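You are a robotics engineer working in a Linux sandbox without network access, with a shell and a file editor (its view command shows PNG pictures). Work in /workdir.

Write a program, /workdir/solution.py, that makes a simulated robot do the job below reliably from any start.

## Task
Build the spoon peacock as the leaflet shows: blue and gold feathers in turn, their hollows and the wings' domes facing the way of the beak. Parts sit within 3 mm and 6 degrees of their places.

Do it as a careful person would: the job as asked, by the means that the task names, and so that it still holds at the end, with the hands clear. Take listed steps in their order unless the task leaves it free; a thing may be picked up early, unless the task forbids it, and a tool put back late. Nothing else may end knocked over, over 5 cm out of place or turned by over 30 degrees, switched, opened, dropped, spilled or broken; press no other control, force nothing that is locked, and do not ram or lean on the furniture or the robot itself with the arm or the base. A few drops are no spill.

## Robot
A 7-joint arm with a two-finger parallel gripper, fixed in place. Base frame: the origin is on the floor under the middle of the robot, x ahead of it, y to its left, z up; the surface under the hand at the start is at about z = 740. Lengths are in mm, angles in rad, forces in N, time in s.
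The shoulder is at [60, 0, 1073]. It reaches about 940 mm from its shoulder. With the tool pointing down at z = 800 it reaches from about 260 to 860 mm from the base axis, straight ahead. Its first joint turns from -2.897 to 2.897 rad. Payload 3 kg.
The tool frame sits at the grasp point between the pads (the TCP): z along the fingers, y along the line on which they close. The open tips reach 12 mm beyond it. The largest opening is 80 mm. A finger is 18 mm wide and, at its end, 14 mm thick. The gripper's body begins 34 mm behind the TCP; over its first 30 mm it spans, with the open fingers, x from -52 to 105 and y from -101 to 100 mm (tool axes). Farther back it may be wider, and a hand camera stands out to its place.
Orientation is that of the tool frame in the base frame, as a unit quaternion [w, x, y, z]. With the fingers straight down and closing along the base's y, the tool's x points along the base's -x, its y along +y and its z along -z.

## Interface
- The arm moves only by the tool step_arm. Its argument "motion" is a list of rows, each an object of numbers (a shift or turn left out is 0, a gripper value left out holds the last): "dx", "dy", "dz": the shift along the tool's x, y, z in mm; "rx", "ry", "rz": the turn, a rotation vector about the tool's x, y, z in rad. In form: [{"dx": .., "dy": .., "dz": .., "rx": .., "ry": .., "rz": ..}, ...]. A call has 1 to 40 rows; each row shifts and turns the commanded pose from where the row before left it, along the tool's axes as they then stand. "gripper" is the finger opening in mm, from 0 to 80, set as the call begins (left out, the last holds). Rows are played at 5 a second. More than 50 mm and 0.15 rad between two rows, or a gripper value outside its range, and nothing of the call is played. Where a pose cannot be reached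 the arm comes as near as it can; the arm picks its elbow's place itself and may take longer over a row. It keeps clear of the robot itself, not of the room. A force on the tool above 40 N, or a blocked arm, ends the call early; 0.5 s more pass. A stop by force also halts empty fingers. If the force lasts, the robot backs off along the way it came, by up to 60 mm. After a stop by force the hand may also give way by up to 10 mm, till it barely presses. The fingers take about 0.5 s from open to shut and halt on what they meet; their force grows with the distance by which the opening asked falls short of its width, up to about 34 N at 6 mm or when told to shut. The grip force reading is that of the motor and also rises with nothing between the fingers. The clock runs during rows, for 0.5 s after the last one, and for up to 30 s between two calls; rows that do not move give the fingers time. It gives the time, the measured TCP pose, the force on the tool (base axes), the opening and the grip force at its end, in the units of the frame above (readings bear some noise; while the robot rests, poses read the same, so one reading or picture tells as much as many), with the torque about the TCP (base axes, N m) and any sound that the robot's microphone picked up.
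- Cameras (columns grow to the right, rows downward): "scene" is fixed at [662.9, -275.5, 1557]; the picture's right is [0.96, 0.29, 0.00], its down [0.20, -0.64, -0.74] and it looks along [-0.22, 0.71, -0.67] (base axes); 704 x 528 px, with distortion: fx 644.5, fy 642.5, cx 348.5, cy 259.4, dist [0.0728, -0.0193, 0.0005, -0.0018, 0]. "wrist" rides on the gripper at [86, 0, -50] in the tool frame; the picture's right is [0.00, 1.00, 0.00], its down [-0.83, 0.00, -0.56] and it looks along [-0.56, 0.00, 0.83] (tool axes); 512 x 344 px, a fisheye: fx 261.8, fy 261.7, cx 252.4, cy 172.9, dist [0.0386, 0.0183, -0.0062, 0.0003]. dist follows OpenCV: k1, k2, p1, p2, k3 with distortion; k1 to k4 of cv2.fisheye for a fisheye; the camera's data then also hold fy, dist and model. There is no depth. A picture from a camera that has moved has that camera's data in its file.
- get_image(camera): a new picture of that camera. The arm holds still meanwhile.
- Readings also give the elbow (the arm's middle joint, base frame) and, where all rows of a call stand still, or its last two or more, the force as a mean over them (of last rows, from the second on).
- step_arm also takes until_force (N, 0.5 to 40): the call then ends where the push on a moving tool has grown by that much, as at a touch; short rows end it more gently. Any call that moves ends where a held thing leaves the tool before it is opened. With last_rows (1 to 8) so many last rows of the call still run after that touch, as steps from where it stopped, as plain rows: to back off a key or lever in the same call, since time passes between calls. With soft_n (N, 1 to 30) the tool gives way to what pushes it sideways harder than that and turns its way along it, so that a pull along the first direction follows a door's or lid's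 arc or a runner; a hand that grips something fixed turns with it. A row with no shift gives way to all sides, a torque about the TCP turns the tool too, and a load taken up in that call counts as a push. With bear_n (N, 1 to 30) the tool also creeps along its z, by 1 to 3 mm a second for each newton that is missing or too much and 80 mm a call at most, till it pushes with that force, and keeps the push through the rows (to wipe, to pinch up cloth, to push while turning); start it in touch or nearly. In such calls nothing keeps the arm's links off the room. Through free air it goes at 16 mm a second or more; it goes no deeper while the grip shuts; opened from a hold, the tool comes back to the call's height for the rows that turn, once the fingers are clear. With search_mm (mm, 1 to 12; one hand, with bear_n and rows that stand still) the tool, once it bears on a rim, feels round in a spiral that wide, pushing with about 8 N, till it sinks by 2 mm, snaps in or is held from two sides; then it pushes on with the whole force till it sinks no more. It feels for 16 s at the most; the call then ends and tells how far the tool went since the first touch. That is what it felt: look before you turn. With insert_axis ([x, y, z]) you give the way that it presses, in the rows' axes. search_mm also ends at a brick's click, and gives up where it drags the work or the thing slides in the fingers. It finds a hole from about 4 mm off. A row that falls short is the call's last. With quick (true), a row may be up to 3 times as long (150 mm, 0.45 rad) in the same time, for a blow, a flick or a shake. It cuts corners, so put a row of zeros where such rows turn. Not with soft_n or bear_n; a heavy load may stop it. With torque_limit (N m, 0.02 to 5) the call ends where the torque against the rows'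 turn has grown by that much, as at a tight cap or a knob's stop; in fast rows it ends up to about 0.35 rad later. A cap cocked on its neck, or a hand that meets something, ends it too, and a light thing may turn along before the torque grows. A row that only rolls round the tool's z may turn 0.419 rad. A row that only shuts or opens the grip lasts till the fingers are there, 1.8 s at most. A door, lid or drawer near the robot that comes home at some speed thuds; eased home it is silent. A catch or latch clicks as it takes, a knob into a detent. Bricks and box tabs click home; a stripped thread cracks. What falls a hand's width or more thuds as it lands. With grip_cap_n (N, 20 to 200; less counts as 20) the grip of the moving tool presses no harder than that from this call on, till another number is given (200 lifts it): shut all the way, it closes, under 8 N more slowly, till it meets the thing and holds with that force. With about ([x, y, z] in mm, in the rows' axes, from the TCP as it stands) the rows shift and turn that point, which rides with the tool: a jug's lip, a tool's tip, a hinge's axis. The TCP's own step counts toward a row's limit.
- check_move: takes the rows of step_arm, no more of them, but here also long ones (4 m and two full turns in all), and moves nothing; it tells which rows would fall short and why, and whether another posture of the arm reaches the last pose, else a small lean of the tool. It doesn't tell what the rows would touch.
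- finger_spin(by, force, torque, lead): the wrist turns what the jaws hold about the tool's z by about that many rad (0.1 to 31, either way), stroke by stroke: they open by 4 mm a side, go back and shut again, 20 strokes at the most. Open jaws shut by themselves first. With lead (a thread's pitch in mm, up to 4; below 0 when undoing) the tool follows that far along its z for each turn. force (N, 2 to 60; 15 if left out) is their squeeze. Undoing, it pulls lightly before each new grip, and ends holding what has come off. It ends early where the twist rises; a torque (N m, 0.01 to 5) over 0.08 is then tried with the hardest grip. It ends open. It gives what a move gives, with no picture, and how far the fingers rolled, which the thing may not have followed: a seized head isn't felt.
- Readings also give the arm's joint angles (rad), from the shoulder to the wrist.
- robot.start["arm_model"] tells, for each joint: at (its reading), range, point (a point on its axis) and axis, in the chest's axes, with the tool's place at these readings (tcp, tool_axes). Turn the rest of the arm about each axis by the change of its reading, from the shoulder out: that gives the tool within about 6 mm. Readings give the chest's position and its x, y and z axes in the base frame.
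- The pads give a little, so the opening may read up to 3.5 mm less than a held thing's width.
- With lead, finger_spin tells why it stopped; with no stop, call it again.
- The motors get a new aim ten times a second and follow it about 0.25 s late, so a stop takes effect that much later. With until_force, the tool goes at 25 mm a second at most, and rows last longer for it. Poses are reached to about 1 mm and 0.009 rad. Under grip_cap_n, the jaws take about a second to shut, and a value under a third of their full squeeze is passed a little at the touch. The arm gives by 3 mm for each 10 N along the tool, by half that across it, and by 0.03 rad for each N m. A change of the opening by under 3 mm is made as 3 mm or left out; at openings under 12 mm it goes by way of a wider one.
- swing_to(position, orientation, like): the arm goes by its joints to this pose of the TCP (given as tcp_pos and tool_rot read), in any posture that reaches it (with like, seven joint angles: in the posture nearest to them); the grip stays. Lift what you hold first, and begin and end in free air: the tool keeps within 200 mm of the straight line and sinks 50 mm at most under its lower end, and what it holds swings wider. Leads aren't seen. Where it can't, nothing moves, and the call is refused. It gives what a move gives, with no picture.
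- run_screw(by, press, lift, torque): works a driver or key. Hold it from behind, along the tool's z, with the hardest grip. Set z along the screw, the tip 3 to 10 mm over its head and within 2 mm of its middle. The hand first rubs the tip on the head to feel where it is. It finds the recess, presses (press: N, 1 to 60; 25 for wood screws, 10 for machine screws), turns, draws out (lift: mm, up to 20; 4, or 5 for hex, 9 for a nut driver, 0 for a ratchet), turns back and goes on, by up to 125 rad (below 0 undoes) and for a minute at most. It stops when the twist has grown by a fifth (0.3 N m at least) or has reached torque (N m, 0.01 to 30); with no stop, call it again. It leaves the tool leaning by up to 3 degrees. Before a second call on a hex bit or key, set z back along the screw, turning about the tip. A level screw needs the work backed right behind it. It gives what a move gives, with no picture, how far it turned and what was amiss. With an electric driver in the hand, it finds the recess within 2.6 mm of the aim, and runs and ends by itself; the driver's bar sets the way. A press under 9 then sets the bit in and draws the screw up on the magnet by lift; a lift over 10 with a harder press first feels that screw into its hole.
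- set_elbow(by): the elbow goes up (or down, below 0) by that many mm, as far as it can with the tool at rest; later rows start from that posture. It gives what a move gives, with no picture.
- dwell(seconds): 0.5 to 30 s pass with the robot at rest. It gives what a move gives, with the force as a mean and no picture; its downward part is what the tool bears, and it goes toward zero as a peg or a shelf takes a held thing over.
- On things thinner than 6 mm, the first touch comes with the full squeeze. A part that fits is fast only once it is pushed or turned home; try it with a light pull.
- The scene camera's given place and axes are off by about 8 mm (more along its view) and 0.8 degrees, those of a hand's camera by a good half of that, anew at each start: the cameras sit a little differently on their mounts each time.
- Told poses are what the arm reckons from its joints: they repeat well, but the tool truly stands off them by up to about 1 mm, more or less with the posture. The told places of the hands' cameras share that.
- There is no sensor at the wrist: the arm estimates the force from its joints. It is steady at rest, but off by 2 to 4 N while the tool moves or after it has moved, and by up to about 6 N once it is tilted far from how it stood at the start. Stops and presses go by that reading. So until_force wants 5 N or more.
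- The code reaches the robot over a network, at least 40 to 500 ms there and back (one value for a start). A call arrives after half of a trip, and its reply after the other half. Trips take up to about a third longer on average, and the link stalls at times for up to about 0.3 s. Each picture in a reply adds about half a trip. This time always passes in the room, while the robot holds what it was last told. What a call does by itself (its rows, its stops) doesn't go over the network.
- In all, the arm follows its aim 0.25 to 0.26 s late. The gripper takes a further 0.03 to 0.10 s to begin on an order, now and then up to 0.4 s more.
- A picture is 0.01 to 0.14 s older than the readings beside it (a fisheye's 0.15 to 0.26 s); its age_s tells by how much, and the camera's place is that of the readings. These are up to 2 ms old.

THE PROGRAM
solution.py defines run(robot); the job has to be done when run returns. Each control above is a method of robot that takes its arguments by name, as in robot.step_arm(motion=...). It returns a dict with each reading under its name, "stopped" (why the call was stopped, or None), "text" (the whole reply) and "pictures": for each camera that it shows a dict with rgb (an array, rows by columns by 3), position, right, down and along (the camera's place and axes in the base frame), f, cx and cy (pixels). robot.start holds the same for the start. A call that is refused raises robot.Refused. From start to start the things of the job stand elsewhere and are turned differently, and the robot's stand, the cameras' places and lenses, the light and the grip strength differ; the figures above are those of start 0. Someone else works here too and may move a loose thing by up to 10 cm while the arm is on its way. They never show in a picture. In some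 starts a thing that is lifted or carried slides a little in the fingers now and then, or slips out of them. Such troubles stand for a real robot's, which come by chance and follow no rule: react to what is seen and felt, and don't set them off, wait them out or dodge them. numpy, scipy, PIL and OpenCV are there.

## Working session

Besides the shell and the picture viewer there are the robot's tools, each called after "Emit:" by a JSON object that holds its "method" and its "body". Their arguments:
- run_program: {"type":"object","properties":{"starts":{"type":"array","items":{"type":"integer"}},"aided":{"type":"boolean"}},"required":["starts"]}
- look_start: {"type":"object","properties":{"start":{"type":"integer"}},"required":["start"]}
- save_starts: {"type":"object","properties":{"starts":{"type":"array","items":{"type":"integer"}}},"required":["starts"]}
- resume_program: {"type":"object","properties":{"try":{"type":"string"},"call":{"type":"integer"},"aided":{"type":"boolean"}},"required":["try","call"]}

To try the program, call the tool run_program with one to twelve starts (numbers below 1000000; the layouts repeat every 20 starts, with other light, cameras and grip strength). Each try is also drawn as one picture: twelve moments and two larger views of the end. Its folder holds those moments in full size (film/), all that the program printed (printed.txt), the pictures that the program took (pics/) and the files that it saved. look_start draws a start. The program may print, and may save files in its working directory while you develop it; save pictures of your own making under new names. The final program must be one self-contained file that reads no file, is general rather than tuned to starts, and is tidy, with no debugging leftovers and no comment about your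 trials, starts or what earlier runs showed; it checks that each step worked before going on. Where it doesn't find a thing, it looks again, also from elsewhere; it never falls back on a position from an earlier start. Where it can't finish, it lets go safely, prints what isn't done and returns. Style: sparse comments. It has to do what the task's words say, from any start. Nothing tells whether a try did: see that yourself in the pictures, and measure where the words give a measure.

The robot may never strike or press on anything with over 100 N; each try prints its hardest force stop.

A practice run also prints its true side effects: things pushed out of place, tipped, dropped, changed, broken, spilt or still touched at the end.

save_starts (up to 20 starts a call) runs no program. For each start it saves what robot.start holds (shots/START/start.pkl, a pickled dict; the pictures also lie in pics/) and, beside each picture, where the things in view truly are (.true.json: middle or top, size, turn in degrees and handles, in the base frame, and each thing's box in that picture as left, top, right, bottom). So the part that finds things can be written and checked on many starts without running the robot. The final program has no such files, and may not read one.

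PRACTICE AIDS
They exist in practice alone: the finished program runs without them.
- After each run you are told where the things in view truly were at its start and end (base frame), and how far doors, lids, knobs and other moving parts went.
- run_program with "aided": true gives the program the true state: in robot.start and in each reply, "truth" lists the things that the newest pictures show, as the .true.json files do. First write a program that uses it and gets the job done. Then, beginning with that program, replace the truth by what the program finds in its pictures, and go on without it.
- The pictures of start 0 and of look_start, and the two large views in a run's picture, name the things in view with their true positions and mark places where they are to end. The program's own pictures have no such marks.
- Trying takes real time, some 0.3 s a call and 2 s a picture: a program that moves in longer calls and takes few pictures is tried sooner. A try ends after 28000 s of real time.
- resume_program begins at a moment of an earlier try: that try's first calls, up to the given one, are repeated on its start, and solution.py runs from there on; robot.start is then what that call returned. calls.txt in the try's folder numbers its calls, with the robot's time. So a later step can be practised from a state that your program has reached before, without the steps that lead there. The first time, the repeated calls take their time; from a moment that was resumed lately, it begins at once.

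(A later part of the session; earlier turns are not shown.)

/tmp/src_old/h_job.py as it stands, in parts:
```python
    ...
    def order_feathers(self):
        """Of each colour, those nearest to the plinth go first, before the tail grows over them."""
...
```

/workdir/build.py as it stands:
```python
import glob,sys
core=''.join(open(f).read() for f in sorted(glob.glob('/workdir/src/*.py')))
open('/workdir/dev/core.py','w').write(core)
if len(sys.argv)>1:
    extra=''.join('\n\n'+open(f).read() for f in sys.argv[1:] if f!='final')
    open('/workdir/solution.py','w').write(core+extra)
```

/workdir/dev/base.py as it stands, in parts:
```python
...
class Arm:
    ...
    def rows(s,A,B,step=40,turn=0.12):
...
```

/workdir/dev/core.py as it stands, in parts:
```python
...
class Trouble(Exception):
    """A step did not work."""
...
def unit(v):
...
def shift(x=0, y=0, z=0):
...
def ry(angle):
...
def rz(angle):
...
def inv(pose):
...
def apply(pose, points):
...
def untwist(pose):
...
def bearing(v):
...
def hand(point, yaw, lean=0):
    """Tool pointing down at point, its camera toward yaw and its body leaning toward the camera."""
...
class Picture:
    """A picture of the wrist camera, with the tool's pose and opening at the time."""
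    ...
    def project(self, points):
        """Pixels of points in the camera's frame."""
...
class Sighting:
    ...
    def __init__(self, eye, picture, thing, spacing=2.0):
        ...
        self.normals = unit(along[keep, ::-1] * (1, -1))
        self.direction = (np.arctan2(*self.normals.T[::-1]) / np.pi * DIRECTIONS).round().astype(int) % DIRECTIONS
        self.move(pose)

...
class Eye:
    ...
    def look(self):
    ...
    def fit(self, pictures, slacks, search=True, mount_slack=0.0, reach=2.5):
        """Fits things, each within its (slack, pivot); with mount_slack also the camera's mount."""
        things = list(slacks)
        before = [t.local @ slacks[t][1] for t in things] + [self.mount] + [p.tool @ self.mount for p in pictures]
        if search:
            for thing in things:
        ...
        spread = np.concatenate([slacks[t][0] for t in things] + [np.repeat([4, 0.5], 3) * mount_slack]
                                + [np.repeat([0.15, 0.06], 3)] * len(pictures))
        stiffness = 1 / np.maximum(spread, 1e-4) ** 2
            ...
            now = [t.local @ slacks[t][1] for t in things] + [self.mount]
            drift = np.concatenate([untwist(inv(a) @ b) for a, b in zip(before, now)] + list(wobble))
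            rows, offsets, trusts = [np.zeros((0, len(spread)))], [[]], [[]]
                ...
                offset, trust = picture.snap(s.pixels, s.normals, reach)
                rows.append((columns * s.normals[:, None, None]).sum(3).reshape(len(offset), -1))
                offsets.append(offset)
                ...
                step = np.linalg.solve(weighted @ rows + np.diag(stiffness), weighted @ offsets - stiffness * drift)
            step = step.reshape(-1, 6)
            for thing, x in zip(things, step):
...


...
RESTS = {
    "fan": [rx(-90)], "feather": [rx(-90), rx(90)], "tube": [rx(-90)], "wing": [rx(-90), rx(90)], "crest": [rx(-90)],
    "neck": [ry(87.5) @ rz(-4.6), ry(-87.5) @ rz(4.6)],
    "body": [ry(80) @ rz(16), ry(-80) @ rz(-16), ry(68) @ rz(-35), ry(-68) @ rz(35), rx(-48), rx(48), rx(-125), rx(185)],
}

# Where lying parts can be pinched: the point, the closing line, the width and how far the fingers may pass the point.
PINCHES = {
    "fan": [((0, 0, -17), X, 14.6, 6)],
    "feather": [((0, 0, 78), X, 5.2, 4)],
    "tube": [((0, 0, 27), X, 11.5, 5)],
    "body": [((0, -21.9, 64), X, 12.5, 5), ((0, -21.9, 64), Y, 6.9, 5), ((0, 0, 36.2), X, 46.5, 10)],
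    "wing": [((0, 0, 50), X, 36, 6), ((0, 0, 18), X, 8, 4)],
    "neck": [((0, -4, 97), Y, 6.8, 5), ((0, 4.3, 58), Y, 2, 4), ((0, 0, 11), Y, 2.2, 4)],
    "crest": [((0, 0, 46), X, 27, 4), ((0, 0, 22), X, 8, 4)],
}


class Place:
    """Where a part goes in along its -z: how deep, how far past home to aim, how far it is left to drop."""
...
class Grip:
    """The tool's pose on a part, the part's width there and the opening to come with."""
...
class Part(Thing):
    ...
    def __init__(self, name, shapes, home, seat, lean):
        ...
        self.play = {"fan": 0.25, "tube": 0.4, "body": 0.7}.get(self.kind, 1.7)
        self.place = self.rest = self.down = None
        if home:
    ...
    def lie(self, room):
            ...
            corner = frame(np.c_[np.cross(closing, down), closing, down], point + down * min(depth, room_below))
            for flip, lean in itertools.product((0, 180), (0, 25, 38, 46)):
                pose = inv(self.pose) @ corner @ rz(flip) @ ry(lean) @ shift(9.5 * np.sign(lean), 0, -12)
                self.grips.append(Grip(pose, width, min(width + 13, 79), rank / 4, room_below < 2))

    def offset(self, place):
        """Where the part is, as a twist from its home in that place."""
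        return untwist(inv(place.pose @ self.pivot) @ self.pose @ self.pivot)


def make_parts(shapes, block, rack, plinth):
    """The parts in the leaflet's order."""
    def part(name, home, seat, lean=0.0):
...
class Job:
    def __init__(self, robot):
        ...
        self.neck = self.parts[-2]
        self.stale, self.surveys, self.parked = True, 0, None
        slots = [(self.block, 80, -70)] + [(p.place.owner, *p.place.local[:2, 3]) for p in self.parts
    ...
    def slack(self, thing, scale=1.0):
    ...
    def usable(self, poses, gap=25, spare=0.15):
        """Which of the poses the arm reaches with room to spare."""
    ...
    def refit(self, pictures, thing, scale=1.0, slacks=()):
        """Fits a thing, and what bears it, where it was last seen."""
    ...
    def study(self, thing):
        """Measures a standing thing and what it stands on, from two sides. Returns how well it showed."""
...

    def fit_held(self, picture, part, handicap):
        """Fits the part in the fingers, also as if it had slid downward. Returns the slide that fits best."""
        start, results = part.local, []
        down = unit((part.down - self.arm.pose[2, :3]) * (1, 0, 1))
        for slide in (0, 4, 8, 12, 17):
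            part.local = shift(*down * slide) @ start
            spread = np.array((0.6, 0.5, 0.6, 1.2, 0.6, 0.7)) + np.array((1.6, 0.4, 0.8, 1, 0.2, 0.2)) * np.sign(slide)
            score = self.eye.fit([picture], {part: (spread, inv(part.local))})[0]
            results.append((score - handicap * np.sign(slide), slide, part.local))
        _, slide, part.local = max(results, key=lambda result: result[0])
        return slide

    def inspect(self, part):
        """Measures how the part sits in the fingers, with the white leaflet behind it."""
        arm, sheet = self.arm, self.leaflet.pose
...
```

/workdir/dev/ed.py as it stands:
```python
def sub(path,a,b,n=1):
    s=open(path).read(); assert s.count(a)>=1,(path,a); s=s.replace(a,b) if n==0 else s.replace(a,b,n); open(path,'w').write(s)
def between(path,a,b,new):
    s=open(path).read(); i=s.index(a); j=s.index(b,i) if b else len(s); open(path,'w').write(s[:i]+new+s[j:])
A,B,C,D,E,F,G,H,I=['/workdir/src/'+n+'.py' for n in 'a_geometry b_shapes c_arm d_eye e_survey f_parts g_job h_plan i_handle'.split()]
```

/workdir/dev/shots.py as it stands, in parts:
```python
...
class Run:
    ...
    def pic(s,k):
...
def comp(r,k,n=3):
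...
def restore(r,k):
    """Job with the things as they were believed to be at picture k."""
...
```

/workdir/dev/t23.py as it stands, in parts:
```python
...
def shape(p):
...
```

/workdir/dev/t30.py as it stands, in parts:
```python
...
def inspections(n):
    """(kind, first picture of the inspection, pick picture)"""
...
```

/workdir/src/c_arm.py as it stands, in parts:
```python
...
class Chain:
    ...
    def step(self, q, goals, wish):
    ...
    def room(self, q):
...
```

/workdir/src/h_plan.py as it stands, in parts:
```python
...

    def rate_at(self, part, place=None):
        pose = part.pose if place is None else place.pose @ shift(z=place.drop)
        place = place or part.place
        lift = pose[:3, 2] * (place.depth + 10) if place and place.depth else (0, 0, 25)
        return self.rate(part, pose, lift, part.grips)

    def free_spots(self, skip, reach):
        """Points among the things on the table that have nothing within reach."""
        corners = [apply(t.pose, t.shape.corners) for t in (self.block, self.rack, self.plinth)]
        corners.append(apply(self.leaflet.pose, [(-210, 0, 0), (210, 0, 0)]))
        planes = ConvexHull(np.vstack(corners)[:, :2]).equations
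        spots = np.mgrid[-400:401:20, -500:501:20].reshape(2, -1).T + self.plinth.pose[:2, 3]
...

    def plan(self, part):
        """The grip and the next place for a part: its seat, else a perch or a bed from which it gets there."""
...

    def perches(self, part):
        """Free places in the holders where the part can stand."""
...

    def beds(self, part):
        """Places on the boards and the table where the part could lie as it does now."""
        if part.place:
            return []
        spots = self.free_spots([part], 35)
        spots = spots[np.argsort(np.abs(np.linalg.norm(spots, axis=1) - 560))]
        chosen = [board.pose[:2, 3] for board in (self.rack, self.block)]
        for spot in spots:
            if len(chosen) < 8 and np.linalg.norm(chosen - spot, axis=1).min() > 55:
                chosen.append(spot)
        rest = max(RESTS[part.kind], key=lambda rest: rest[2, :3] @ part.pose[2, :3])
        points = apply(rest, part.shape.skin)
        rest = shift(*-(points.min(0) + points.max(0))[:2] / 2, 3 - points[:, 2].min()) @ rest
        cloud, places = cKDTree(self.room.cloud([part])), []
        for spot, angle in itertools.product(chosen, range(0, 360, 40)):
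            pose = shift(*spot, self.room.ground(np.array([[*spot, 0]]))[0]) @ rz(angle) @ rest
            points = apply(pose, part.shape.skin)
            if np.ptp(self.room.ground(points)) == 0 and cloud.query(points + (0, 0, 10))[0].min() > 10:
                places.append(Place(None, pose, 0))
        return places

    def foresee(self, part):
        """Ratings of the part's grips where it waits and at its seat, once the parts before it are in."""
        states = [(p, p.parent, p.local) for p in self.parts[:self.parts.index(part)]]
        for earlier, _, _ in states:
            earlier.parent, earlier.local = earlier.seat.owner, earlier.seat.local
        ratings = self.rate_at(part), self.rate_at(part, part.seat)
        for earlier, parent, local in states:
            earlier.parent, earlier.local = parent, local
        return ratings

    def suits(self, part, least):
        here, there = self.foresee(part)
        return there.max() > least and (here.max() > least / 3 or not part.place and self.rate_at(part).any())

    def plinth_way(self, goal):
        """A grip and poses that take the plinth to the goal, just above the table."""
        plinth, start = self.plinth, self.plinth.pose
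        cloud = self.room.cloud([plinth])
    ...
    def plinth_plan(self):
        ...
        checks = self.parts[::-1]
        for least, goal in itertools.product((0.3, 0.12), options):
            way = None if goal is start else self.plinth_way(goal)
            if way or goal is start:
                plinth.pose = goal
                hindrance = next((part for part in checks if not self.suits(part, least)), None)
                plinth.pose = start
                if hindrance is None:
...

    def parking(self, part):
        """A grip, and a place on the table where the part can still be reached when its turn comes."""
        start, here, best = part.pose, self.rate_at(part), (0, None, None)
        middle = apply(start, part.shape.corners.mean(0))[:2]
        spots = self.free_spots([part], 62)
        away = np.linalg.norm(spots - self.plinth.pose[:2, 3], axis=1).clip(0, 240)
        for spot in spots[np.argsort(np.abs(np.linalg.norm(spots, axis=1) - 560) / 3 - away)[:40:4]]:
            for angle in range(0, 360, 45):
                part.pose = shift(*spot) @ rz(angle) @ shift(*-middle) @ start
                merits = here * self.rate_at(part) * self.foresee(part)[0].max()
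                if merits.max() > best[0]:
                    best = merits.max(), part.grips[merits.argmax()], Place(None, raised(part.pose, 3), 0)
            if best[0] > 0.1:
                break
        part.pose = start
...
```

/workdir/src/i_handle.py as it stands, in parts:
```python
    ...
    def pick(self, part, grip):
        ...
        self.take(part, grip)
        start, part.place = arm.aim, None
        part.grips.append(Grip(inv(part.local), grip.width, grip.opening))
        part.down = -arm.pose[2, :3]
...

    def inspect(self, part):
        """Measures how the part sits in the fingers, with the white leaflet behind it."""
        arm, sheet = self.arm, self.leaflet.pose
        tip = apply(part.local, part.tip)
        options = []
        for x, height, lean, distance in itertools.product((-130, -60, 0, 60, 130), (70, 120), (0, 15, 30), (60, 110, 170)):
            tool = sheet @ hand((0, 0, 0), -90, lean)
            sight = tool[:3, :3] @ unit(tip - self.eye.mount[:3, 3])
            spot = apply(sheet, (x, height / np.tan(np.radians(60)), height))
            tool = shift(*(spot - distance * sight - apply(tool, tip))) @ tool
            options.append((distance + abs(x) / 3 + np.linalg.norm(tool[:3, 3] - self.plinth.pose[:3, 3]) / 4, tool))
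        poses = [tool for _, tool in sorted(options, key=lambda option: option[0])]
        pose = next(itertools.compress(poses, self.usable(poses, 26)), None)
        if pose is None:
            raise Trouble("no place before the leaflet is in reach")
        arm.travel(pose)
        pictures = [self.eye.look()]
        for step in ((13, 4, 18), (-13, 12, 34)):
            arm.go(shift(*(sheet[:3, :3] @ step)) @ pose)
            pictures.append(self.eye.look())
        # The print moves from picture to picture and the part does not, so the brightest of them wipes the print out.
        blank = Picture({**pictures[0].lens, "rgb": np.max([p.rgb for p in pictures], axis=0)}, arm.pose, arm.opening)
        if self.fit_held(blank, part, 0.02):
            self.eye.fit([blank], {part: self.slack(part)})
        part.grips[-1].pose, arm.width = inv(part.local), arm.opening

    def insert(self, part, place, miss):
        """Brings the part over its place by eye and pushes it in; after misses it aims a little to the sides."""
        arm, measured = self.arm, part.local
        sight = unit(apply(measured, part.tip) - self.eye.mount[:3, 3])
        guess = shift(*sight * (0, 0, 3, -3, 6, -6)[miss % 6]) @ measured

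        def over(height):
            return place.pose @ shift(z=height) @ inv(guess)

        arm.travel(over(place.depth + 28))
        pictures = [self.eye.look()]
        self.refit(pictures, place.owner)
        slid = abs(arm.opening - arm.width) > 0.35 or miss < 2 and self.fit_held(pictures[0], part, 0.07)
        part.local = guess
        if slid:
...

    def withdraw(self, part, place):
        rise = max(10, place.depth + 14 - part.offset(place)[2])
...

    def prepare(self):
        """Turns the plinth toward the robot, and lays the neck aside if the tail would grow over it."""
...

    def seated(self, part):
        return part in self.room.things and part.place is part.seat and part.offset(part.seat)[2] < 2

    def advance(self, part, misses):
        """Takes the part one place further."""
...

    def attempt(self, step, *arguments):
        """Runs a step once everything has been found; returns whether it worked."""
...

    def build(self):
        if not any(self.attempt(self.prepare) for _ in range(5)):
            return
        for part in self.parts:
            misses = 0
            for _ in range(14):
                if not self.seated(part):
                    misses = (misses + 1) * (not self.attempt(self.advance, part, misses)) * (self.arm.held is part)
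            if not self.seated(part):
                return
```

```bash
cd /workdir && PYTHONPATH=dev python - <<'E'
from ed import *
sub(D,'''        self.direction = (np.arctan2''','''        bulge = points[keep] + 0.1 * (shape.left + shape.right)[shown[keep]] @ pose[:3, :3].T
        self.outward = np.sign(((picture.project(bulge) - pixels[keep]) * self.normals).sum(1))
        self.direction = (np.arctan2''')
sub(D,'''        """Fits things, each within its (slack, pivot); with mount_slack also the camera's mount."""''','''        """Fits things, each within its (slack, pivot); with mount_slack also the camera's mount.

        Blur makes outlines swell or shrink. For a held thing that is fitted too, lest it be taken for distance.
        """''')
sub(D,'''+ [np.repeat([0.15, 0.06], 3)] * len(pictures))''','''+ [np.repeat([0.15, 0.06], 3)] * len(pictures) + [[0.6]])''')
sub(D,'''for a, b in zip(before, now)] + list(wobble))''','''for a, b in zip(before, now)] + list(wobble) + [[0]])''')
sub(D,'''                rows.append((columns * s.normals[:, None, None]).sum(3).reshape(len(offset), -1))''','''                columns = (columns * s.normals[:, None, None]).sum(3).reshape(len(offset), -1)
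                rows.append(np.c_[columns, s.outward * (not fixed)])''')
sub(D,'''            step = step.reshape(-1, 6)''','''            step = step[:-1].reshape(-1, 6)''')
between(I,'    def fit_held(self','    def inspect(self','''    def fit_held(self, picture, part, handicap):
        """Fits the part in the fingers, also as if it had slid downward. Returns how far its tip is from where it was."""
        start, results = part.local, []
        down = unit((part.down - self.arm.pose[2, :3]) * (1, 0, 1))
        for slide in (0, 2, 6, 10, 14, 18):
            part.local = shift(*down * slide) @ start
            spread = (0.7, 0.9, 2.5, 2, 3 if part.kind == "body" else 0.9, 0.9) if slide else (0.5, 0.5, 0.5, 1.2, 0.6, 0.7)
            pivot = inv(part.local) @ ry(np.degrees(np.arctan2(down[0], down[2])))
            score = self.eye.fit([picture], {part: (spread, pivot)})[0]
            results.append((score - handicap * np.sign(slide), part.local))
        part.local = max(results, key=lambda result: result[0])[1]
        return np.linalg.norm(apply(part.local, part.tip) - apply(start, part.tip))

''')
E
python build.py && cd dev && cat > t34.py <<'E'
from t30 import *
import sys
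for s in map(int,sys.argv[1:]):
    r,L=inspections(f'022_start{s}'); seen=set()
    for kind,k in L:
        first=not any(h for _,_,h in r.shots[k-2]['things']) 
        if not first: continue
        j=restore(r,k); p=j.arm.held; P=comp(r,k); j.arm.reading=r.shots[k+2]['read']; P.tool=j.arm.pose
        p.down=-r.shots[k-1]['tool'][2,:3]; l0=p.local
        T=[x for x in r.shots[k+2]['truth'] if p.name in x['name']]
        def tr():
            c=apply(p.pose,(p.shape.corners.min(0)+p.shape.corners.max(0))/2); x=min(T,key=lambda x:np.linalg.norm(c-x['centre']))
            return j.arm.pose[:3,:3].T@(x['centre']-c),x['tilt']-np.degrees(np.arccos(p.pose[2,2].clip(-1,1)))
        a=tr(); d=j.fit_held(P,p,.02); b=tr()
        np.set_printoptions(precision=1)
        if p.kind!='feather' or d>3.5 or np.linalg.norm(b[0])>1.9: print(s,p.kind,k,'before',a[0],round(a[1],1),'after',b[0],round(b[1],1),'tipmove',round(d,1),untwist(p.local@inv(l0)))
E
(python t34.py 40 41 42 43 44 45 > a.txt & python t34.py 46 47 48 49 50 52 > b.txt; wait); cat a.txt b.txt
```

```text
40 fan 28 before [ 1.1 -0.1  1.2] -0.1 after [ 1.1 -0.3  1.2] -0.2 tipmove 0.2 [-0.   0.3  0.   0.1 -0.1  0. ]
40 feather 40 before [ 1.7 -0.2  0.3] 0.0 after [ 2.  -0.4  0. ] -0.2 tipmove 0.6 [-0.1  0.1  0.2 -0.  -0.2 -0.2]
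40 tube 124 before [-0.4 -0.   0.8] -0.2 after [ 0.1 -0.2  0.8] 0.2 tipmove 0.6 [-0.4  0.2 -0.  -0.1 -0.4  0. ]
40 tube 140 before [ 0.6 -0.9  1.3] 0.6 after [ 0.9 -0.9  1.1] 0.9 tipmove 0.5 [-0.2  0.2  0.1  0.6 -0.4 -0.1]
40 body 152 before [-0.1 -0.3  1.2] 0.5 after [-0.2 -0.   1.7] 0.1 tipmove 0.8 [-0.2  0.3 -0.6  0.6  0.4  0.5]
41 fan 23 before [0.4 0.9 0.2] -0.1 after [0.6 0.7 0.2] -0.1 tipmove 0.2 [-0.2  0.2 -0.   0.1 -0.   0.1]
41 tube 119 before [ 0.4 -0.2  0.4] 0.3 after [ 0.6 -0.2  0.3] 0.4 tipmove 0.2 [-0.1 -0.1  0.1 -0.3 -0.1  0.1]
41 tube 149 before [-0.1 -0.1  0.4] 0.5 after [ 0.1 -0.2  0.6] 0.6 tipmove 0.4 [-0.2 -0.1 -0.2 -0.5 -0.1  0.1]
41 body 179 before [ 0.  -0.9  0.3] 0.5 after [-0.1 -0.5  0.6] 0.1 tipmove 0.9 [-0.1  0.2 -0.4  0.7  0.4  0.5]
41 wing 191 before [0.9 0.4 0.3] -0.6 after [0.8 0.3 1.1] -1.2 tipmove 1.0 [-0.1  0.2 -0.6  0.1  0.6 -0.2]
41 wing 203 before [-0.3 -0.7  0. ] -0.4 after [-0.  -0.8  1.1] -1.5 tipmove 1.5 [-0.5  0.3 -0.8  0.6  1.1 -0.4]
42 fan 23 before [ 0.4 -0.3 -0.5] 0.2 after [ 0.8 -0.5 -0.2] 0.2 tipmove 0.5 [-0.4  0.2 -0.3  0.   0.   0. ]
43 fan 30 before [-0.   0.2  0.1] -0.3 after [ 0.2 -0.   0.1] -0.4 tipmove 0.4 [-0.2  0.3 -0.   0.1 -0.1  0. ]
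43 tube 126 before [-0.8 -0.3 -0.1] 0.4 after [-0.4 -0.7  0.2] 0.7 tipmove 0.8 [-0.3  0.2 -0.3 -0.6 -0.3  0.1]
43 tube 138 before [ 0.5 -0.2 -0. ] 0.3 after [ 0.9 -0.5 -0.2] 0.8 tipmove 0.6 [-0.2  0.3  0.1  0.1 -0.5 -0. ]
43 body 150 before [-0.1 -0.7 -1.2] 0.3 after [-0.2 -0.6 -0.7] 0.0 tipmove 0.8 [-0.   0.3 -0.6  0.7  0.3  0.2]
43 wing 162 before [ 0.1 -0.6 -0.2] 0.2 after [ 0.2 -0.8 -0.1] -0.5 tipmove 0.5 [-0.3  0.3  0.   0.3  0.7 -0.2]
43 wing 174 before [ 0.5  0.2 -0.2] -0.0 after [ 0.2 -0.   0.3] -0.5 tipmove 0.9 [ 0.1  0.3 -0.5  0.1  0.5  0. ]
44 fan 25 before [ 0.5 -0.6  0.1] 0.4 after [ 0.3 -0.7  0.1] 0.4 tipmove 0.2 [ 0.2  0.1  0.1  0.1  0.  -0. ]
44 tube 121 before [-0.6  0.   0.8] 0.5 after [-0.3 -0.2  0.6] 0.8 tipmove 0.6 [-0.3  0.1  0.2 -0.5 -0.3  0.1]
44 tube 133 before [-0.5  0.2  0.8] -0.3 after [-0.2  0.2  0.6] 0.0 tipmove 0.4 [-0.2  0.   0.1  0.1 -0.3 -0. ]
44 body 145 before [ 0.5 -0.2  0.1] -0.3 after [-0.  -0.1  0.7] -0.7 tipmove 1.1 [ 0.2  0.2 -0.7  0.4  0.5  0.3]
44 wing 157 before [ 0.  -0.5 -0.6] -0.3 after [ 0.3 -0.3 -0.2] -0.8 tipmove 1.3 [-0.4  0.3 -0.3  1.3  0.4 -0.4]
44 wing 169 before [ 0.3 -0.7  0.2] -0.4 after [ 0.5 -0.7  0.7] -2.1 tipmove 1.5 [-0.5  0.2 -0.   0.3  1.7 -0.6]
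45 fan 25 before [ 0.5 -1.   0.9] -0.4 after [ 0.5 -1.3  0.9] -0.4 tipmove 0.2 [ 0.   0.3 -0.   0.1 -0.   0. ]
45 feather 37 before [ 1.  -1.5 -0.2] 0.4 after [ 1.2 -1.7 -0.5] 0.0 tipmove 0.7 [ 0.   0.4  0.3  0.2 -0.3  0.3]
45 feather 103 before [ 1.1 -1.1 -0. ] 0.3 after [ 1.5 -1.3 -0.3] 0.3 tipmove 0.8 [-0.1  0.3  0.3  0.  -0.3 -0.5]
45 tube 115 before [-0.  -1.2  1.5] -0.2 after [ 0.1 -1.5  1.2] 0.1 tipmove 0.5 [-0.1  0.3  0.2 -0.2 -0.3  0. ]
45 tube 127 before [ 0.5 -0.5  0.7] -0.4 after [ 1.  -0.6  0.8] -0.0 tipmove 0.6 [-0.4  0.2 -0.1  0.3 -0.4 -0. ]
45 body 139 before [ 1.8 -1.1  2.7] 3.7 after [ 2.  -1.2  2.8] 3.3 tipmove 0.1 [-0.4  0.2 -0.2  0.2  0.4  0.3]
46 fan 25 before [0.4 0.6 1.3] 0.0 after [0.4 0.7 1.3] 0.1 tipmove 0.2 [ 0.  -0.1  0.   0.1  0.1  0.1]
46 tube 121 before [0.2 0.5 1. ] -0.3 after [0.2 0.7 0.9] -0.2 tipmove 0.2 [ 0.1 -0.2  0.1 -0.1 -0.1  0. ]
46 tube 133 before [0.1 0.5 0.3] 0.7 after [ 0.7  0.7 -0.3] 1.2 tipmove 1.0 [-0.5 -0.2  0.5 -0.3 -0.5  0.1]
46 body 212 before [-0.2  0.7  0.5] 0.5 after [-0.2  0.7  0.9] 0.2 tipmove 0.5 [-0.2  0.1 -0.4  0.1  0.3 -0.2]
47 fan 25 before [0.8 0.9 0.5] 0.3 after [0.9 0.7 0.7] 0.1 tipmove 0.4 [-0.1  0.2 -0.2  0.1 -0.2 -0.1]
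47 tube 121 before [ 0.5 -0.4  1.2] -0.3 after [ 0.7 -0.6  1. ] -0.3 tipmove 0.3 [-0.2  0.2  0.2  0.   0.  -0. ]
47 tube 133 before [ 0.  -0.3  0.5] -0.1 after [ 0.9 -0.5  0.3] -0.6 tipmove 1.0 [-0.7  0.3  0.2  0.2 -0.5 -0. ]
47 body 145 before [0.5 0.4 0.6] -0.3 after [0.5 0.4 1. ] -0.3 tipmove 0.4 [ 0.   0.2 -0.4  0.3 -0.   0.2]
48 fan 25 before [ 0.3 -0.3 -0.3] -0.2 after [ 0.7 -0.5 -0.2] -0.3 tipmove 0.5 [-0.3  0.3 -0.1  0.  -0.1  0. ]
48 tube 121 before [-0.6 -0.2  0.4] -0.5 after [-0.4 -0.5  0.2] -0.5 tipmove 0.4 [-0.1  0.3  0.2  0.1 -0.1 -0.1]
48 tube 133 before [-0.6 -0.3  0.2] -0.0 after [-0.4 -0.6  0.3] 0.0 tipmove 0.3 [-0.2  0.3 -0.1  0.2  0.1 -0.1]
49 fan 23 before [-0.1  0.2  0.8] 0.4 after [0.2 0.1 1. ] 0.3 tipmove 0.4 [-0.2  0.1 -0.2  0.  -0.1 -0.1]
49 tube 107 before [-0.   0.3  1. ] 0.0 after [0.7 0.1 0.4] -0.5 tipmove 1.0 [-0.6  0.2  0.5  0.2 -0.5 -0.1]
49 tube 119 before [-0.4 -0.5  0.9] -0.6 after [ 0.1 -0.5  0.9] -0.9 tipmove 0.6 [-0.4  0.1  0.   0.5 -0.3 -0.2]
49 tube 219 before [ 0.6 -0.1  0.3] -0.0 after [ 0.8 -0.2  0.5] -0.0 tipmove 0.3 [-0.1  0.1 -0.2  0.1  0.  -0.1]
49 body 231 before [ 0.2 -0.3  0. ] -0.2 after [ 0.2 -0.2  0.3] -0.4 tipmove 0.4 [ 0.1  0.1 -0.2  0.3 -0.1  0.2]
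49 wing 249 before [0.3 0.6 0.2] -0.4 after [0.5 0.5 0.6] -0.9 tipmove 0.7 [-0.3  0.3 -0.3  0.6  0.5 -0.3]
49 wing 261 before [0.6 0.6 1.5] 2.0 after [0.3 0.6 0.6] 0.8 tipmove 1.1 [-0.   0.2  1.1  0.7  1.  -0. ]
49 neck 272 before [-1.7  0.1  2.9] -3.7 after [-0.8 -0.3  4.2] -3.7 tipmove 1.5 [-0.8  0.6 -1.3 -0.3  0.   0.4]
50 fan 25 before [ 1.7 -0.9  0.8] 0.3 after [ 1.8 -1.2  1. ] 0.1 tipmove 0.5 [ 0.   0.4 -0.2  0.  -0.2  0.4]
50 feather 37 before [ 2.9  0.1 10. ] -2.6 after [-0.  -1.8  2.7] -1.6 tipmove 9.1 [ 1.9  0.5  7.4 -1.7  1.2  1.2]
50 feather 55 before [ 1.8 -1.3 -0.1] 0.2 after [ 2.  -1.6 -0.4] 0.2 tipmove 0.6 [-0.2  0.3  0.3 -0.1 -0.   0.7]
50 feather 103 before [ 1.3 -0.6 -1. ] 0.1 after [ 1.6 -0.8 -1.2] 0.0 tipmove 0.6 [-0.1  0.2  0.2 -0.  -0.1  0.4]
50 tube 127 before [ 0.3  0.4 -1.2] 1.5 after [ 0.6 -0.  -3.1] 1.9 tipmove 2.1 [-0.2  0.3  1.8 -0.4 -0.4  0.1]
52 fan 24 before [ 0.  -0.3  0.4] 0.5 after [ 0.2 -0.7  0.4] 0.5 tipmove 0.4 [-0.1  0.4 -0.   0.1 -0.1 -0. ]
```

```bash
cd /workdir/dev && cat > t35.py <<'E'
from t30 import *
import sys
np.set_printoptions(precision=1)
for s in map(int,sys.argv[1:]):
    r,L=inspections(f'022_start{s}'); row=f'{s}'
    for kind,k in L:
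        first=not any(h for _,_,h in r.shots[k-2]['things']) 
        if not first: continue
        j=restore(r,k); p=j.arm.held; P=comp(r,k); j.arm.reading=r.shots[k+2]['read']; P.tool=j.arm.pose
        p.down=-r.shots[k-1]['tool'][2,:3]; l0=p.local
        d=j.fit_held(P,p,.02); e=inv(l0)[:3,:3]@(apply(p.local,p.tip)-apply(l0,p.tip)); l1=p.local
        row+=f' {p.kind[:2]}({e[0]:.1f},{e[1]:.1f})' if p.kind in('feather','wing') else f' {p.kind[:2]}'
        if k+3<len(r.shots) and any(h for _,_,h in r.shots[k+3]['things']):
            j=restore(r,k+3); p=j.arm.held; p.down=-r.shots[k-1]['tool'][2,:3]; p.local=l0
            row+=f'/{j.fit_held(r.pic(k+3),p,.05):.1f}'
    print(row,flush=True)
E
(python t35.py 40 41 42 43 44 45 > a.txt & python t35.py 46 47 48 49 50 52 > b.txt; wait); cat a.txt b.txt
```

```text
40 fa/0.2 fe(-0.5,-0.2)/0.3 fe(0.0,-0.1)/0.2 fe(-0.7,0.1)/1.0 fe(-0.5,-0.2)/0.3 fe(-0.9,0.0)/0.2 fe(-0.8,-0.1)/0.8 fe(-1.3,-0.1)/0.2 tu/0.4 tu/0.5 bo/5.5
41 fa/0.2 fe(0.9,-0.2)/0.4 fe(0.6,-0.2)/0.4 fe(-0.8,-0.1)/0.2 fe(0.5,-0.2)/0.2 fe(0.9,0.0)/1.4 fe(-0.3,-0.0)/0.5 fe(-0.6,-0.0)/0.2 tu/0.2 tu/0.4 bo/0.3 wi(-0.1,-0.9)/0.6 wi(0.4,-1.1)/0.7
42 fa/0.5 fe(-0.0,0.5)/1.1 fe(-0.7,0.4)/1.7
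43 fa/0.4 fe(-0.1,0.3)/0.4 fe(-0.2,0.3)/1.1 fe(-0.2,0.4)/0.5 fe(-0.2,0.3)/0.3 fe(0.8,0.3)/0.4 fe(-0.2,0.4)/0.4 fe(-1.0,0.3)/0.3 tu/0.8 tu/0.7 bo/0.7 wi(0.1,-0.4)/0.3 wi(-0.2,-0.8)/0.6
44 fa/0.3 fe(-0.6,0.1)/0.2 fe(-0.2,0.1)/0.7 fe(-0.6,0.2)/0.7 fe(-0.1,0.1)/0.6 fe(-0.4,0.1)/15.7 fe(-0.5,0.2)/0.4 fe(-0.6,0.2)/0.9 tu/0.3 tu/0.6 bo/0.9 wi(1.2,-0.2)/1.5 wi(0.5,-1.4)/1.8
45 fa/0.2 fe(0.6,-0.0)/0.9 fe(-0.7,-0.2)/0.9 fe(-0.8,-0.1)/1.7 fe(0.6,-0.1)/0.4 fe(-0.5,-0.1)/0.8 fe(-0.7,-0.2)/0.8 tu/0.4 tu/0.6 bo/2.1
46 fa/0.3 fe(-0.8,-0.1)/0.6 fe(-0.2,-0.1)/0.3 fe(-0.7,0.1)/0.6 fe(-0.4,-0.1)/0.7 fe(0.8,-0.1)/1.1 fe(-0.4,-0.1)/0.3 fe(-1.1,-0.2)/1.2 tu/0.5 tu/0.6 bo
47 fa/0.4 fe(-0.4,0.4)/0.5 fe(-0.2,0.4)/0.3 fe(-0.5,0.4)/0.6 fe(-0.5,0.3)/0.8 fe(0.4,0.3)/0.8 fe(-0.8,0.4)/0.8 fe(-1.0,0.2)/0.7 tu/0.5 tu/0.6 bo/0.5
48 fa/0.5 fe(-0.2,-0.1)/2.2 fe(-0.3,0.0)/0.5 fe(-0.5,0.0)/0.6 fe(-0.2,0.1)/1.1 fe(0.4,-0.1)/0.5 fe(-0.6,-0.1)/0.6 fe(-0.4,-0.1)/0.8 tu/0.5 tu/0.3
49 fa/0.4 fe(0.4,0.3)/1.2 fe(-0.7,0.3)/0.7 fe(1.0,0.3)/0.3 fe(0.6,0.5)/0.5 fe(-0.5,0.5)/0.6 tu/0.6 tu tu/0.2 bo/2.9 wi(0.4,-0.4)/0.5 wi(0.4,-0.5)/1.3 ne/3.1
50 fa/0.7 fe(4.2,-3.7)/14.8 fe(-0.3,-0.4)/0.7 fe(-0.8,-0.2)/1.0 fe(-0.9,-0.3)/1.1 fe(0.6,-0.3)/0.5 fe(-0.5,-0.3)/0.7 fe(-0.6,-0.4)/0.9 tu/1.3
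52 fa/0.4 fe(-0.2,-0.1)/0.1 fe(-0.1,-0.0)/1.5 fe(-0.6,-0.1)/1.0
```

```bash
cd /workdir && PYTHONPATH=dev python - <<'E'
from ed import *
between(F,'# Where lying parts can be pinched','class Place:','''# Where lying parts can be pinched: the point, the closing line, the width and how far the fingers may pass the point.
PINCHES = {
    "fan": [((0, 0, -18), X, 14.6, 6)],
    "feather": [((0, 0, 74), X, 6, 4), ((0, 0, 109), X, 28.4, 6)],
    "tube": [((0, 0, 27), X, 11.7, 5)],
    "body": [((0, -21.9, 65), X, 12.6, 5), ((0, -21.9, 65), Y, 6.9, 5), ((0, 0, 36.2), X, 46.5, 10)],
    "wing": [((0, 0, 49), X, 36.6, 6), ((0, 0, 12), X, 8, 4)],
    "neck": [((0, -4, 99), Y, 6.9, 5), ((0, 0, 10), Y, 2, 4), ((0, 4.3, 57), Y, 3.6, 4)],
    "crest": [((0, 0, 46), X, 27, 4), ((0, 0, 19), X, 8, 4)],
}


''')
between(F,'            for flip, lean in itertools.product((0, 180), (0, 25, 38, 46)):','    def offset(self','''            for flip, lean in itertools.product((0, 180), (0, 25, 38, 46)):
                pose = corner @ rz(flip) @ ry(lean) @ shift(9.5 * np.sign(lean), 0, -12)
                x, y, z = apply(inv(pose) @ self.pose, self.shape.points).T
                y = y[(np.abs(x) < 9.5) & (z < 13.5)]
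                if len(y) and width - 3 < np.ptp(y) < width + 1:
                    pose, opening = pose @ shift(y=(y.min() + y.max()) / 2), min(width + 13, 79)
                    if room.clearance([pose], opening, apply(self.pose, self.shape.skin))[0] > 0.3:
                        self.grips.append(Grip(inv(self.pose) @ pose, np.ptp(y), opening, rank / 2, room_below < 2))

''')
sub(F,'self.place = self.rest = self.down = None','self.place = self.rest = self.goal = self.down = None\n        self.unsure = False')

# planning
between(H,'    def rate_at(self','    def free_spots','''    def rate_at(self, part, place=None):
        pose = part.pose if place is None else place.pose @ shift(z=place.drop)
        steep = np.array([grip.pose[2, 2] < 0.1 for grip in part.grips]) | (place is None or not place.depth)
        place = place or part.place
        lift = pose[:3, 2] * (place.depth + 10) if place and place.depth else (0, 0, 25)
        merits = np.zeros(len(steep))
        if steep.any():
            merits[steep] = self.rate(part, pose, lift, list(itertools.compress(part.grips, steep)))
        return merits

''')
between(H,'    def plan(self, part):','    def perches(self','''    def plan(self, part, failures=0):
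        """The grip and the next place for a part: its seat, else a perch or a bed from which it gets there."""
        held = self.arm.held is part
        here = np.eye(len(part.grips))[-1] if held else self.rate_at(part)
        here *= self.random.uniform(0.4, 1, len(here)) ** min(failures, 3)
        onward = self.rate_at(part, part.seat)

        def option(merits, place):
            tried = held and np.allclose(place.local, part.goal.local)
            return here * merits * (0.001 if tried and failures % 4 == 3 else 1) + 1e-6 * here * tried, place

        options = [option(onward, part.seat)]
        for places in (self.perches, self.beds):
            if max(merits.max() for merits, _ in options) < 0.08 * here.max():
                stages = [(self.rate_at(part, place), place) for place in places(part)]
                stages = [(merits * 0.7 * np.sqrt((merits * onward).max()), place) for merits, place in stages]
                onward = np.max([merits for merits, _ in stages] + [onward], axis=0)
                options += [option(*stage) for stage in stages]
        merits, place = max(options, key=lambda option: option[0].max())
        if not merits.any():
            raise Trouble(f"no grip suits the {part.name}")
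        return part.grips[merits.argmax()], place

''')
between(H,'    def beds(self','    def suits(self','''    def beds(self, part):
        """Places on the boards and the table where the part could lie as it does now."""
        if part.place:
            return []
        spots = self.free_spots([part], 35)
        spots = spots[np.argsort(np.abs(np.linalg.norm(spots, axis=1) - 560))]
        chosen = [self.rack.pose[:2, 3], apply(self.block.pose, (0, -33, 0))[:2], apply(self.block.pose, (-15, 35, 0))[:2]]
        for spot in spots:
            if len(chosen) < 10 and np.linalg.norm(chosen - spot, axis=1).min() > 55:
                chosen.append(spot)
        rest = max(RESTS[part.kind], key=lambda rest: rest[2, :3] @ part.pose[2, :3])
        points = apply(rest, part.shape.skin)
        rest = shift(*-(points.min(0) + points.max(0))[:2] / 2, 3 - points[:, 2].min()) @ rest
        cloud, places = cKDTree(self.room.cloud([part])), []
        for spot, angle in itertools.product(chosen, np.arange(0, 360, 45) + bearing(self.block.pose[:, 0])):
            pose = shift(*spot, self.room.ground(np.array([[*spot, 0]]))[0]) @ rz(angle) @ rest
            points = apply(pose, part.shape.skin)
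            if np.ptp(self.room.ground(points)) == 0 and cloud.query(points + (0, 0, 10))[0].min() > 10:
                places.append(Place(None, pose, 0))
        return places

    def foresee(self, part, margin=0):
        """Ratings of the part's grips at its seat and, with the plinth a margin nearer, where it waits.

        Both are for the time when the parts before it are in.
        """
        earlier = self.parts[:self.parts.index(part)]
        states = [(thing, thing.parent, thing.local) for thing in earlier + [self.plinth]]
        for other in earlier:
            other.parent, other.local = other.seat.owner, other.seat.local
        there = self.rate_at(part, part.seat)
        self.plinth.pose = shift(*margin * unit((part.pose - self.plinth.pose)[:2, 3])) @ self.plinth.pose
        here = self.rate_at(part)
        for thing, parent, local in states:
            thing.parent, thing.local = parent, local
        return here, there

''')
between(H,'    def suits(self','    def plinth_way','''    def suits(self, part, least, margin):
        here, there = self.foresee(part, margin)
        if part.place:
            return (here * there).max() > least or min(here.max(), there.max()) > 2 * least
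        return there.max() > least and self.rate_at(part).any()

''')
sub(H,'''        for least, goal in itertools.product((0.3, 0.12), options):''','''        for demands, goal in itertools.product(((0.22, 25), (0.1, 15), (0.03, 6)), options):''')
sub(H,'if not self.suits(part, least))','if not self.suits(part, *demands))')
between(H,'    def parking(self',None,'''    def parking(self, part):
        """A grip, and a bed where the part can still be reached when its turn comes."""
        start, here, options = part.pose, self.rate_at(part), []
        for bed in self.beds(part):
            merits = here * self.rate_at(part, bed)
            if merits.any():
                part.pose = bed.pose
                options.append((merits * self.foresee(part, 20)[0].max(), bed))
                part.pose = start
        merits, bed = max(options, key=lambda option: option[0].max(), default=(here * 0, None))
        if not merits.any():
            raise Trouble(f"there is no place to lay the {part.name} aside")
        return part.grips[merits.argmax()], bed
''')

# handling
sub(I,'''        start, part.place = arm.aim, None
''','''        start, part.place, part.unsure = arm.aim, None, place is None
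''')
between(I,'    def inspect(self','    def withdraw(self','''    def inspect(self, part):
        """Measures how the part sits in the fingers, with the white leaflet behind it where that is in reach."""
        arm, sheet = self.arm, self.leaflet.pose
        tip = apply(part.local, part.tip)
        options = []
        for x, height, lean, distance in itertools.product((-130, -60, 0, 60, 130), (70, 130), range(0, 61, 15), (60, 110, 170)):
            tool = sheet @ hand((0, 0, 0), -90, lean)
            sight = tool[:3, :3] @ unit(tip - self.eye.mount[:3, 3])
            spot = apply(sheet, (x, height / np.tan(np.radians(60)), height))
            tool = shift(*(spot - distance * sight - apply(tool, tip))) @ tool
            if sight[2] < -0.15:
                options.append((distance + abs(x) / 3 + np.linalg.norm((tool - arm.pose)[:3, 3]) / 4, tool))
        poses = [tool for _, tool in sorted(options, key=lambda option: option[0])]
        steps = [shift(*sheet[:3, :3] @ step) for step in ((0, 0, 0), (13, 0, 17), (-13, 0, 32))]
        poses = itertools.compress(poses, self.usable(poses, 26))
        pose = next((pose for pose in poses if self.usable(steps @ pose, 15).all()), None)
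        if pose is not None:
            arm.travel(pose)
        pictures = [self.eye.look()]
        for step in steps[1:] * (pose is not None):
            arm.go(step @ pose)
            pictures.append(self.eye.look())
        # The print moves from picture to picture and the part does not, so the brightest of them wipes the print out.
        blank = Picture({**pictures[0].lens, "rgb": np.max([p.rgb for p in pictures], axis=0)}, arm.pose, arm.opening)
        if self.fit_held(blank, part, 0.02) > 3:
            self.eye.fit([blank], {part: self.slack(part)})
        part.grips[-1].pose, arm.width = inv(part.local), arm.opening

    def insert(self, part, place, failures):
        """Brings the part over its place by eye and pushes it in.

        The camera is poor at telling how far off the part's tip is, so misses are followed by tries along its sight.
        """
        arm, measured = self.arm, part.local
        sight = unit(apply(measured, part.tip) - self.eye.mount[:3, 3])
        sight /= max(0.4, np.linalg.norm(np.cross(sight, measured[:3, 2])))

        def over(height):
            return place.pose @ shift(z=height) @ inv(part.local)

        arm.travel(over(place.depth + 28))
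        pictures = [self.eye.look()]
        self.refit(pictures, place.owner)
        slid = abs(arm.opening - arm.width) > 0.35 or not part.unsure and self.fit_held(pictures[0], part, 0.05) > 4
        part.local, part.unsure = measured, True
        if slid:
            raise Trouble(f"the {part.name} seems to have slid in the fingers")
        if arm.go(over(place.depth + 11), until_force=10):
            self.refit(pictures + [self.eye.look()], place.owner)
            for offset in ((0,), (0, 1.3, -1.3), (2.5, -2.5, 0.6), (-0.6, 3.8, -3.8))[failures and 1 + (failures - 1) % 3]:
                part.local = shift(*offset * sight) @ measured
                way = [over(place.depth + gap) for gap in (5.5, 1.5)]
                if arm.creep(way, apply(part.local, part.tip)) and self.push(part, place):
                    return self.let_go(part, place)
                self.withdraw(part, place)
        else:
            self.withdraw(part, place)
        part.local = measured
        raise Trouble(f"the {part.name} did not go in")

    def push(self, part, place):
        """Pushes the held part in by stages, and watches whether the place gives way. Returns whether it is in."""
        arm, height = self.arm, part.offset(place)[2]
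        for stage in range(3):
            goal, step = (place.depth - 6, 1.5) if height > place.depth - 2.5 else (place.drop - place.push, 3)
            arm.go(shift(*place.pose[:3, 2] * (goal - height)) @ arm.aim, step=step, until_force=10 + 1.5 * place.push)
            try:
                self.refit([self.eye.look()], place.owner, 1.5)
            except Moved:
                self.withdraw(part, place)
                raise
            height = part.offset(place)[2]
            if not place.drop + 1.5 < height < place.depth - 2.5:
                break
        return height < place.drop + 2.5

''')
between(I,'    def prepare(self):','    def seated(self','''    def order_feathers(self):
        """Those nearest the plinth go first, and the seats that would overhang the rack are filled last."""
        toward = unit((self.rack.pose - self.plinth.pose)[:3, 3])
        for run in (slice(1, 4), slice(4, 8)):
            seats = sorted((p.seat for p in self.parts[run]),
                           key=lambda seat: 3 * abs(seat.local[0, 2]) + 0.5 * self.plinth.pose[:3, :3] @ seat.local[:3, 2] @ toward)
            self.parts[run] = sorted(self.parts[run], key=lambda p: np.linalg.norm((p.pose - self.plinth.pose)[:2, 3]))
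            for part, part.seat in zip(self.parts[run], seats):
                pass

    def prepare(self, failures):
        """Turns the plinth toward the robot, and lays the neck aside if the tail would grow over it."""
        if self.arm.held is None:
            self.set_plinth()
            if self.foresee(self.neck, 20)[0].max() < 0.15 and failures < 4:
                grip, self.neck.goal = self.parking(self.neck)
                self.pick(self.neck, grip)
        if self.arm.held is self.neck:
            self.lay(self.neck, self.neck.goal)

''')
between(I,'    def advance(self','    def attempt(self','''    def advance(self, part, failures):
        """Takes the part one place further."""
        if part.place is part.seat:
            self.press(part)
        else:
            if self.arm.held is not part:
                grip, part.goal = self.plan(part, failures)
                self.pick(part, grip)
                failures = 0
            if part.goal.depth and part.unsure:
                self.inspect(part)
            if part.goal.depth and part.unsure or failures:
                part.goal = self.plan(part, failures)[1]
            if not part.goal.depth:
                return self.lay(part, part.goal)
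            self.insert(part, part.goal, failures)
        if self.study(part) < 0.3:
            self.room.things.remove(part)
            raise Trouble(f"the {part.name} is not where it was put")

''')
between(I,'    def build(self):',None,'''    def build(self):
        if not any(self.attempt(self.prepare, failures) for failures in range(7)):
            return
        for part in self.parts:
            failures = 0
            for _ in range(20):
                if not self.seated(part):
                    held = self.arm.held
                    worked = self.attempt(self.advance, part, failures)
                    failures = 0 if worked else 1 if self.arm.held is not held else failures + 1
            if not self.seated(part):
                return
''')
sub(I,'''            for part, part.seat in zip(self.parts[run], seats):
                pass
''','''            for part, seat in zip(self.parts[run], seats):
                part.seat = seat
''')
sub(G,'self.stale, self.surveys, self.parked = True, 0, None','self.stale, self.surveys, self.random = True, 0, np.random.default_rng(0)')
sub(H,'''                plinth.pose = goal
                hindrance''','''                plinth.pose = goal
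                self.order_feathers()
                hindrance''')
E
python - <<'E'
import re
s=open('/workdir/src/i_handle.py').read()
i=s.index('    def order_feathers'); j=s.index('    def prepare')
m=s[i:j]; open('/workdir/src/i_handle.py','w').write(s[:i]+s[j:])
h=open('/workdir/src/h_plan.py').read(); k=h.index('    def plinth_way'); open('/workdir/src/h_plan.py','w').write(h[:k]+m+h[k:])
E
python build.py
```

```text
(no output)
```

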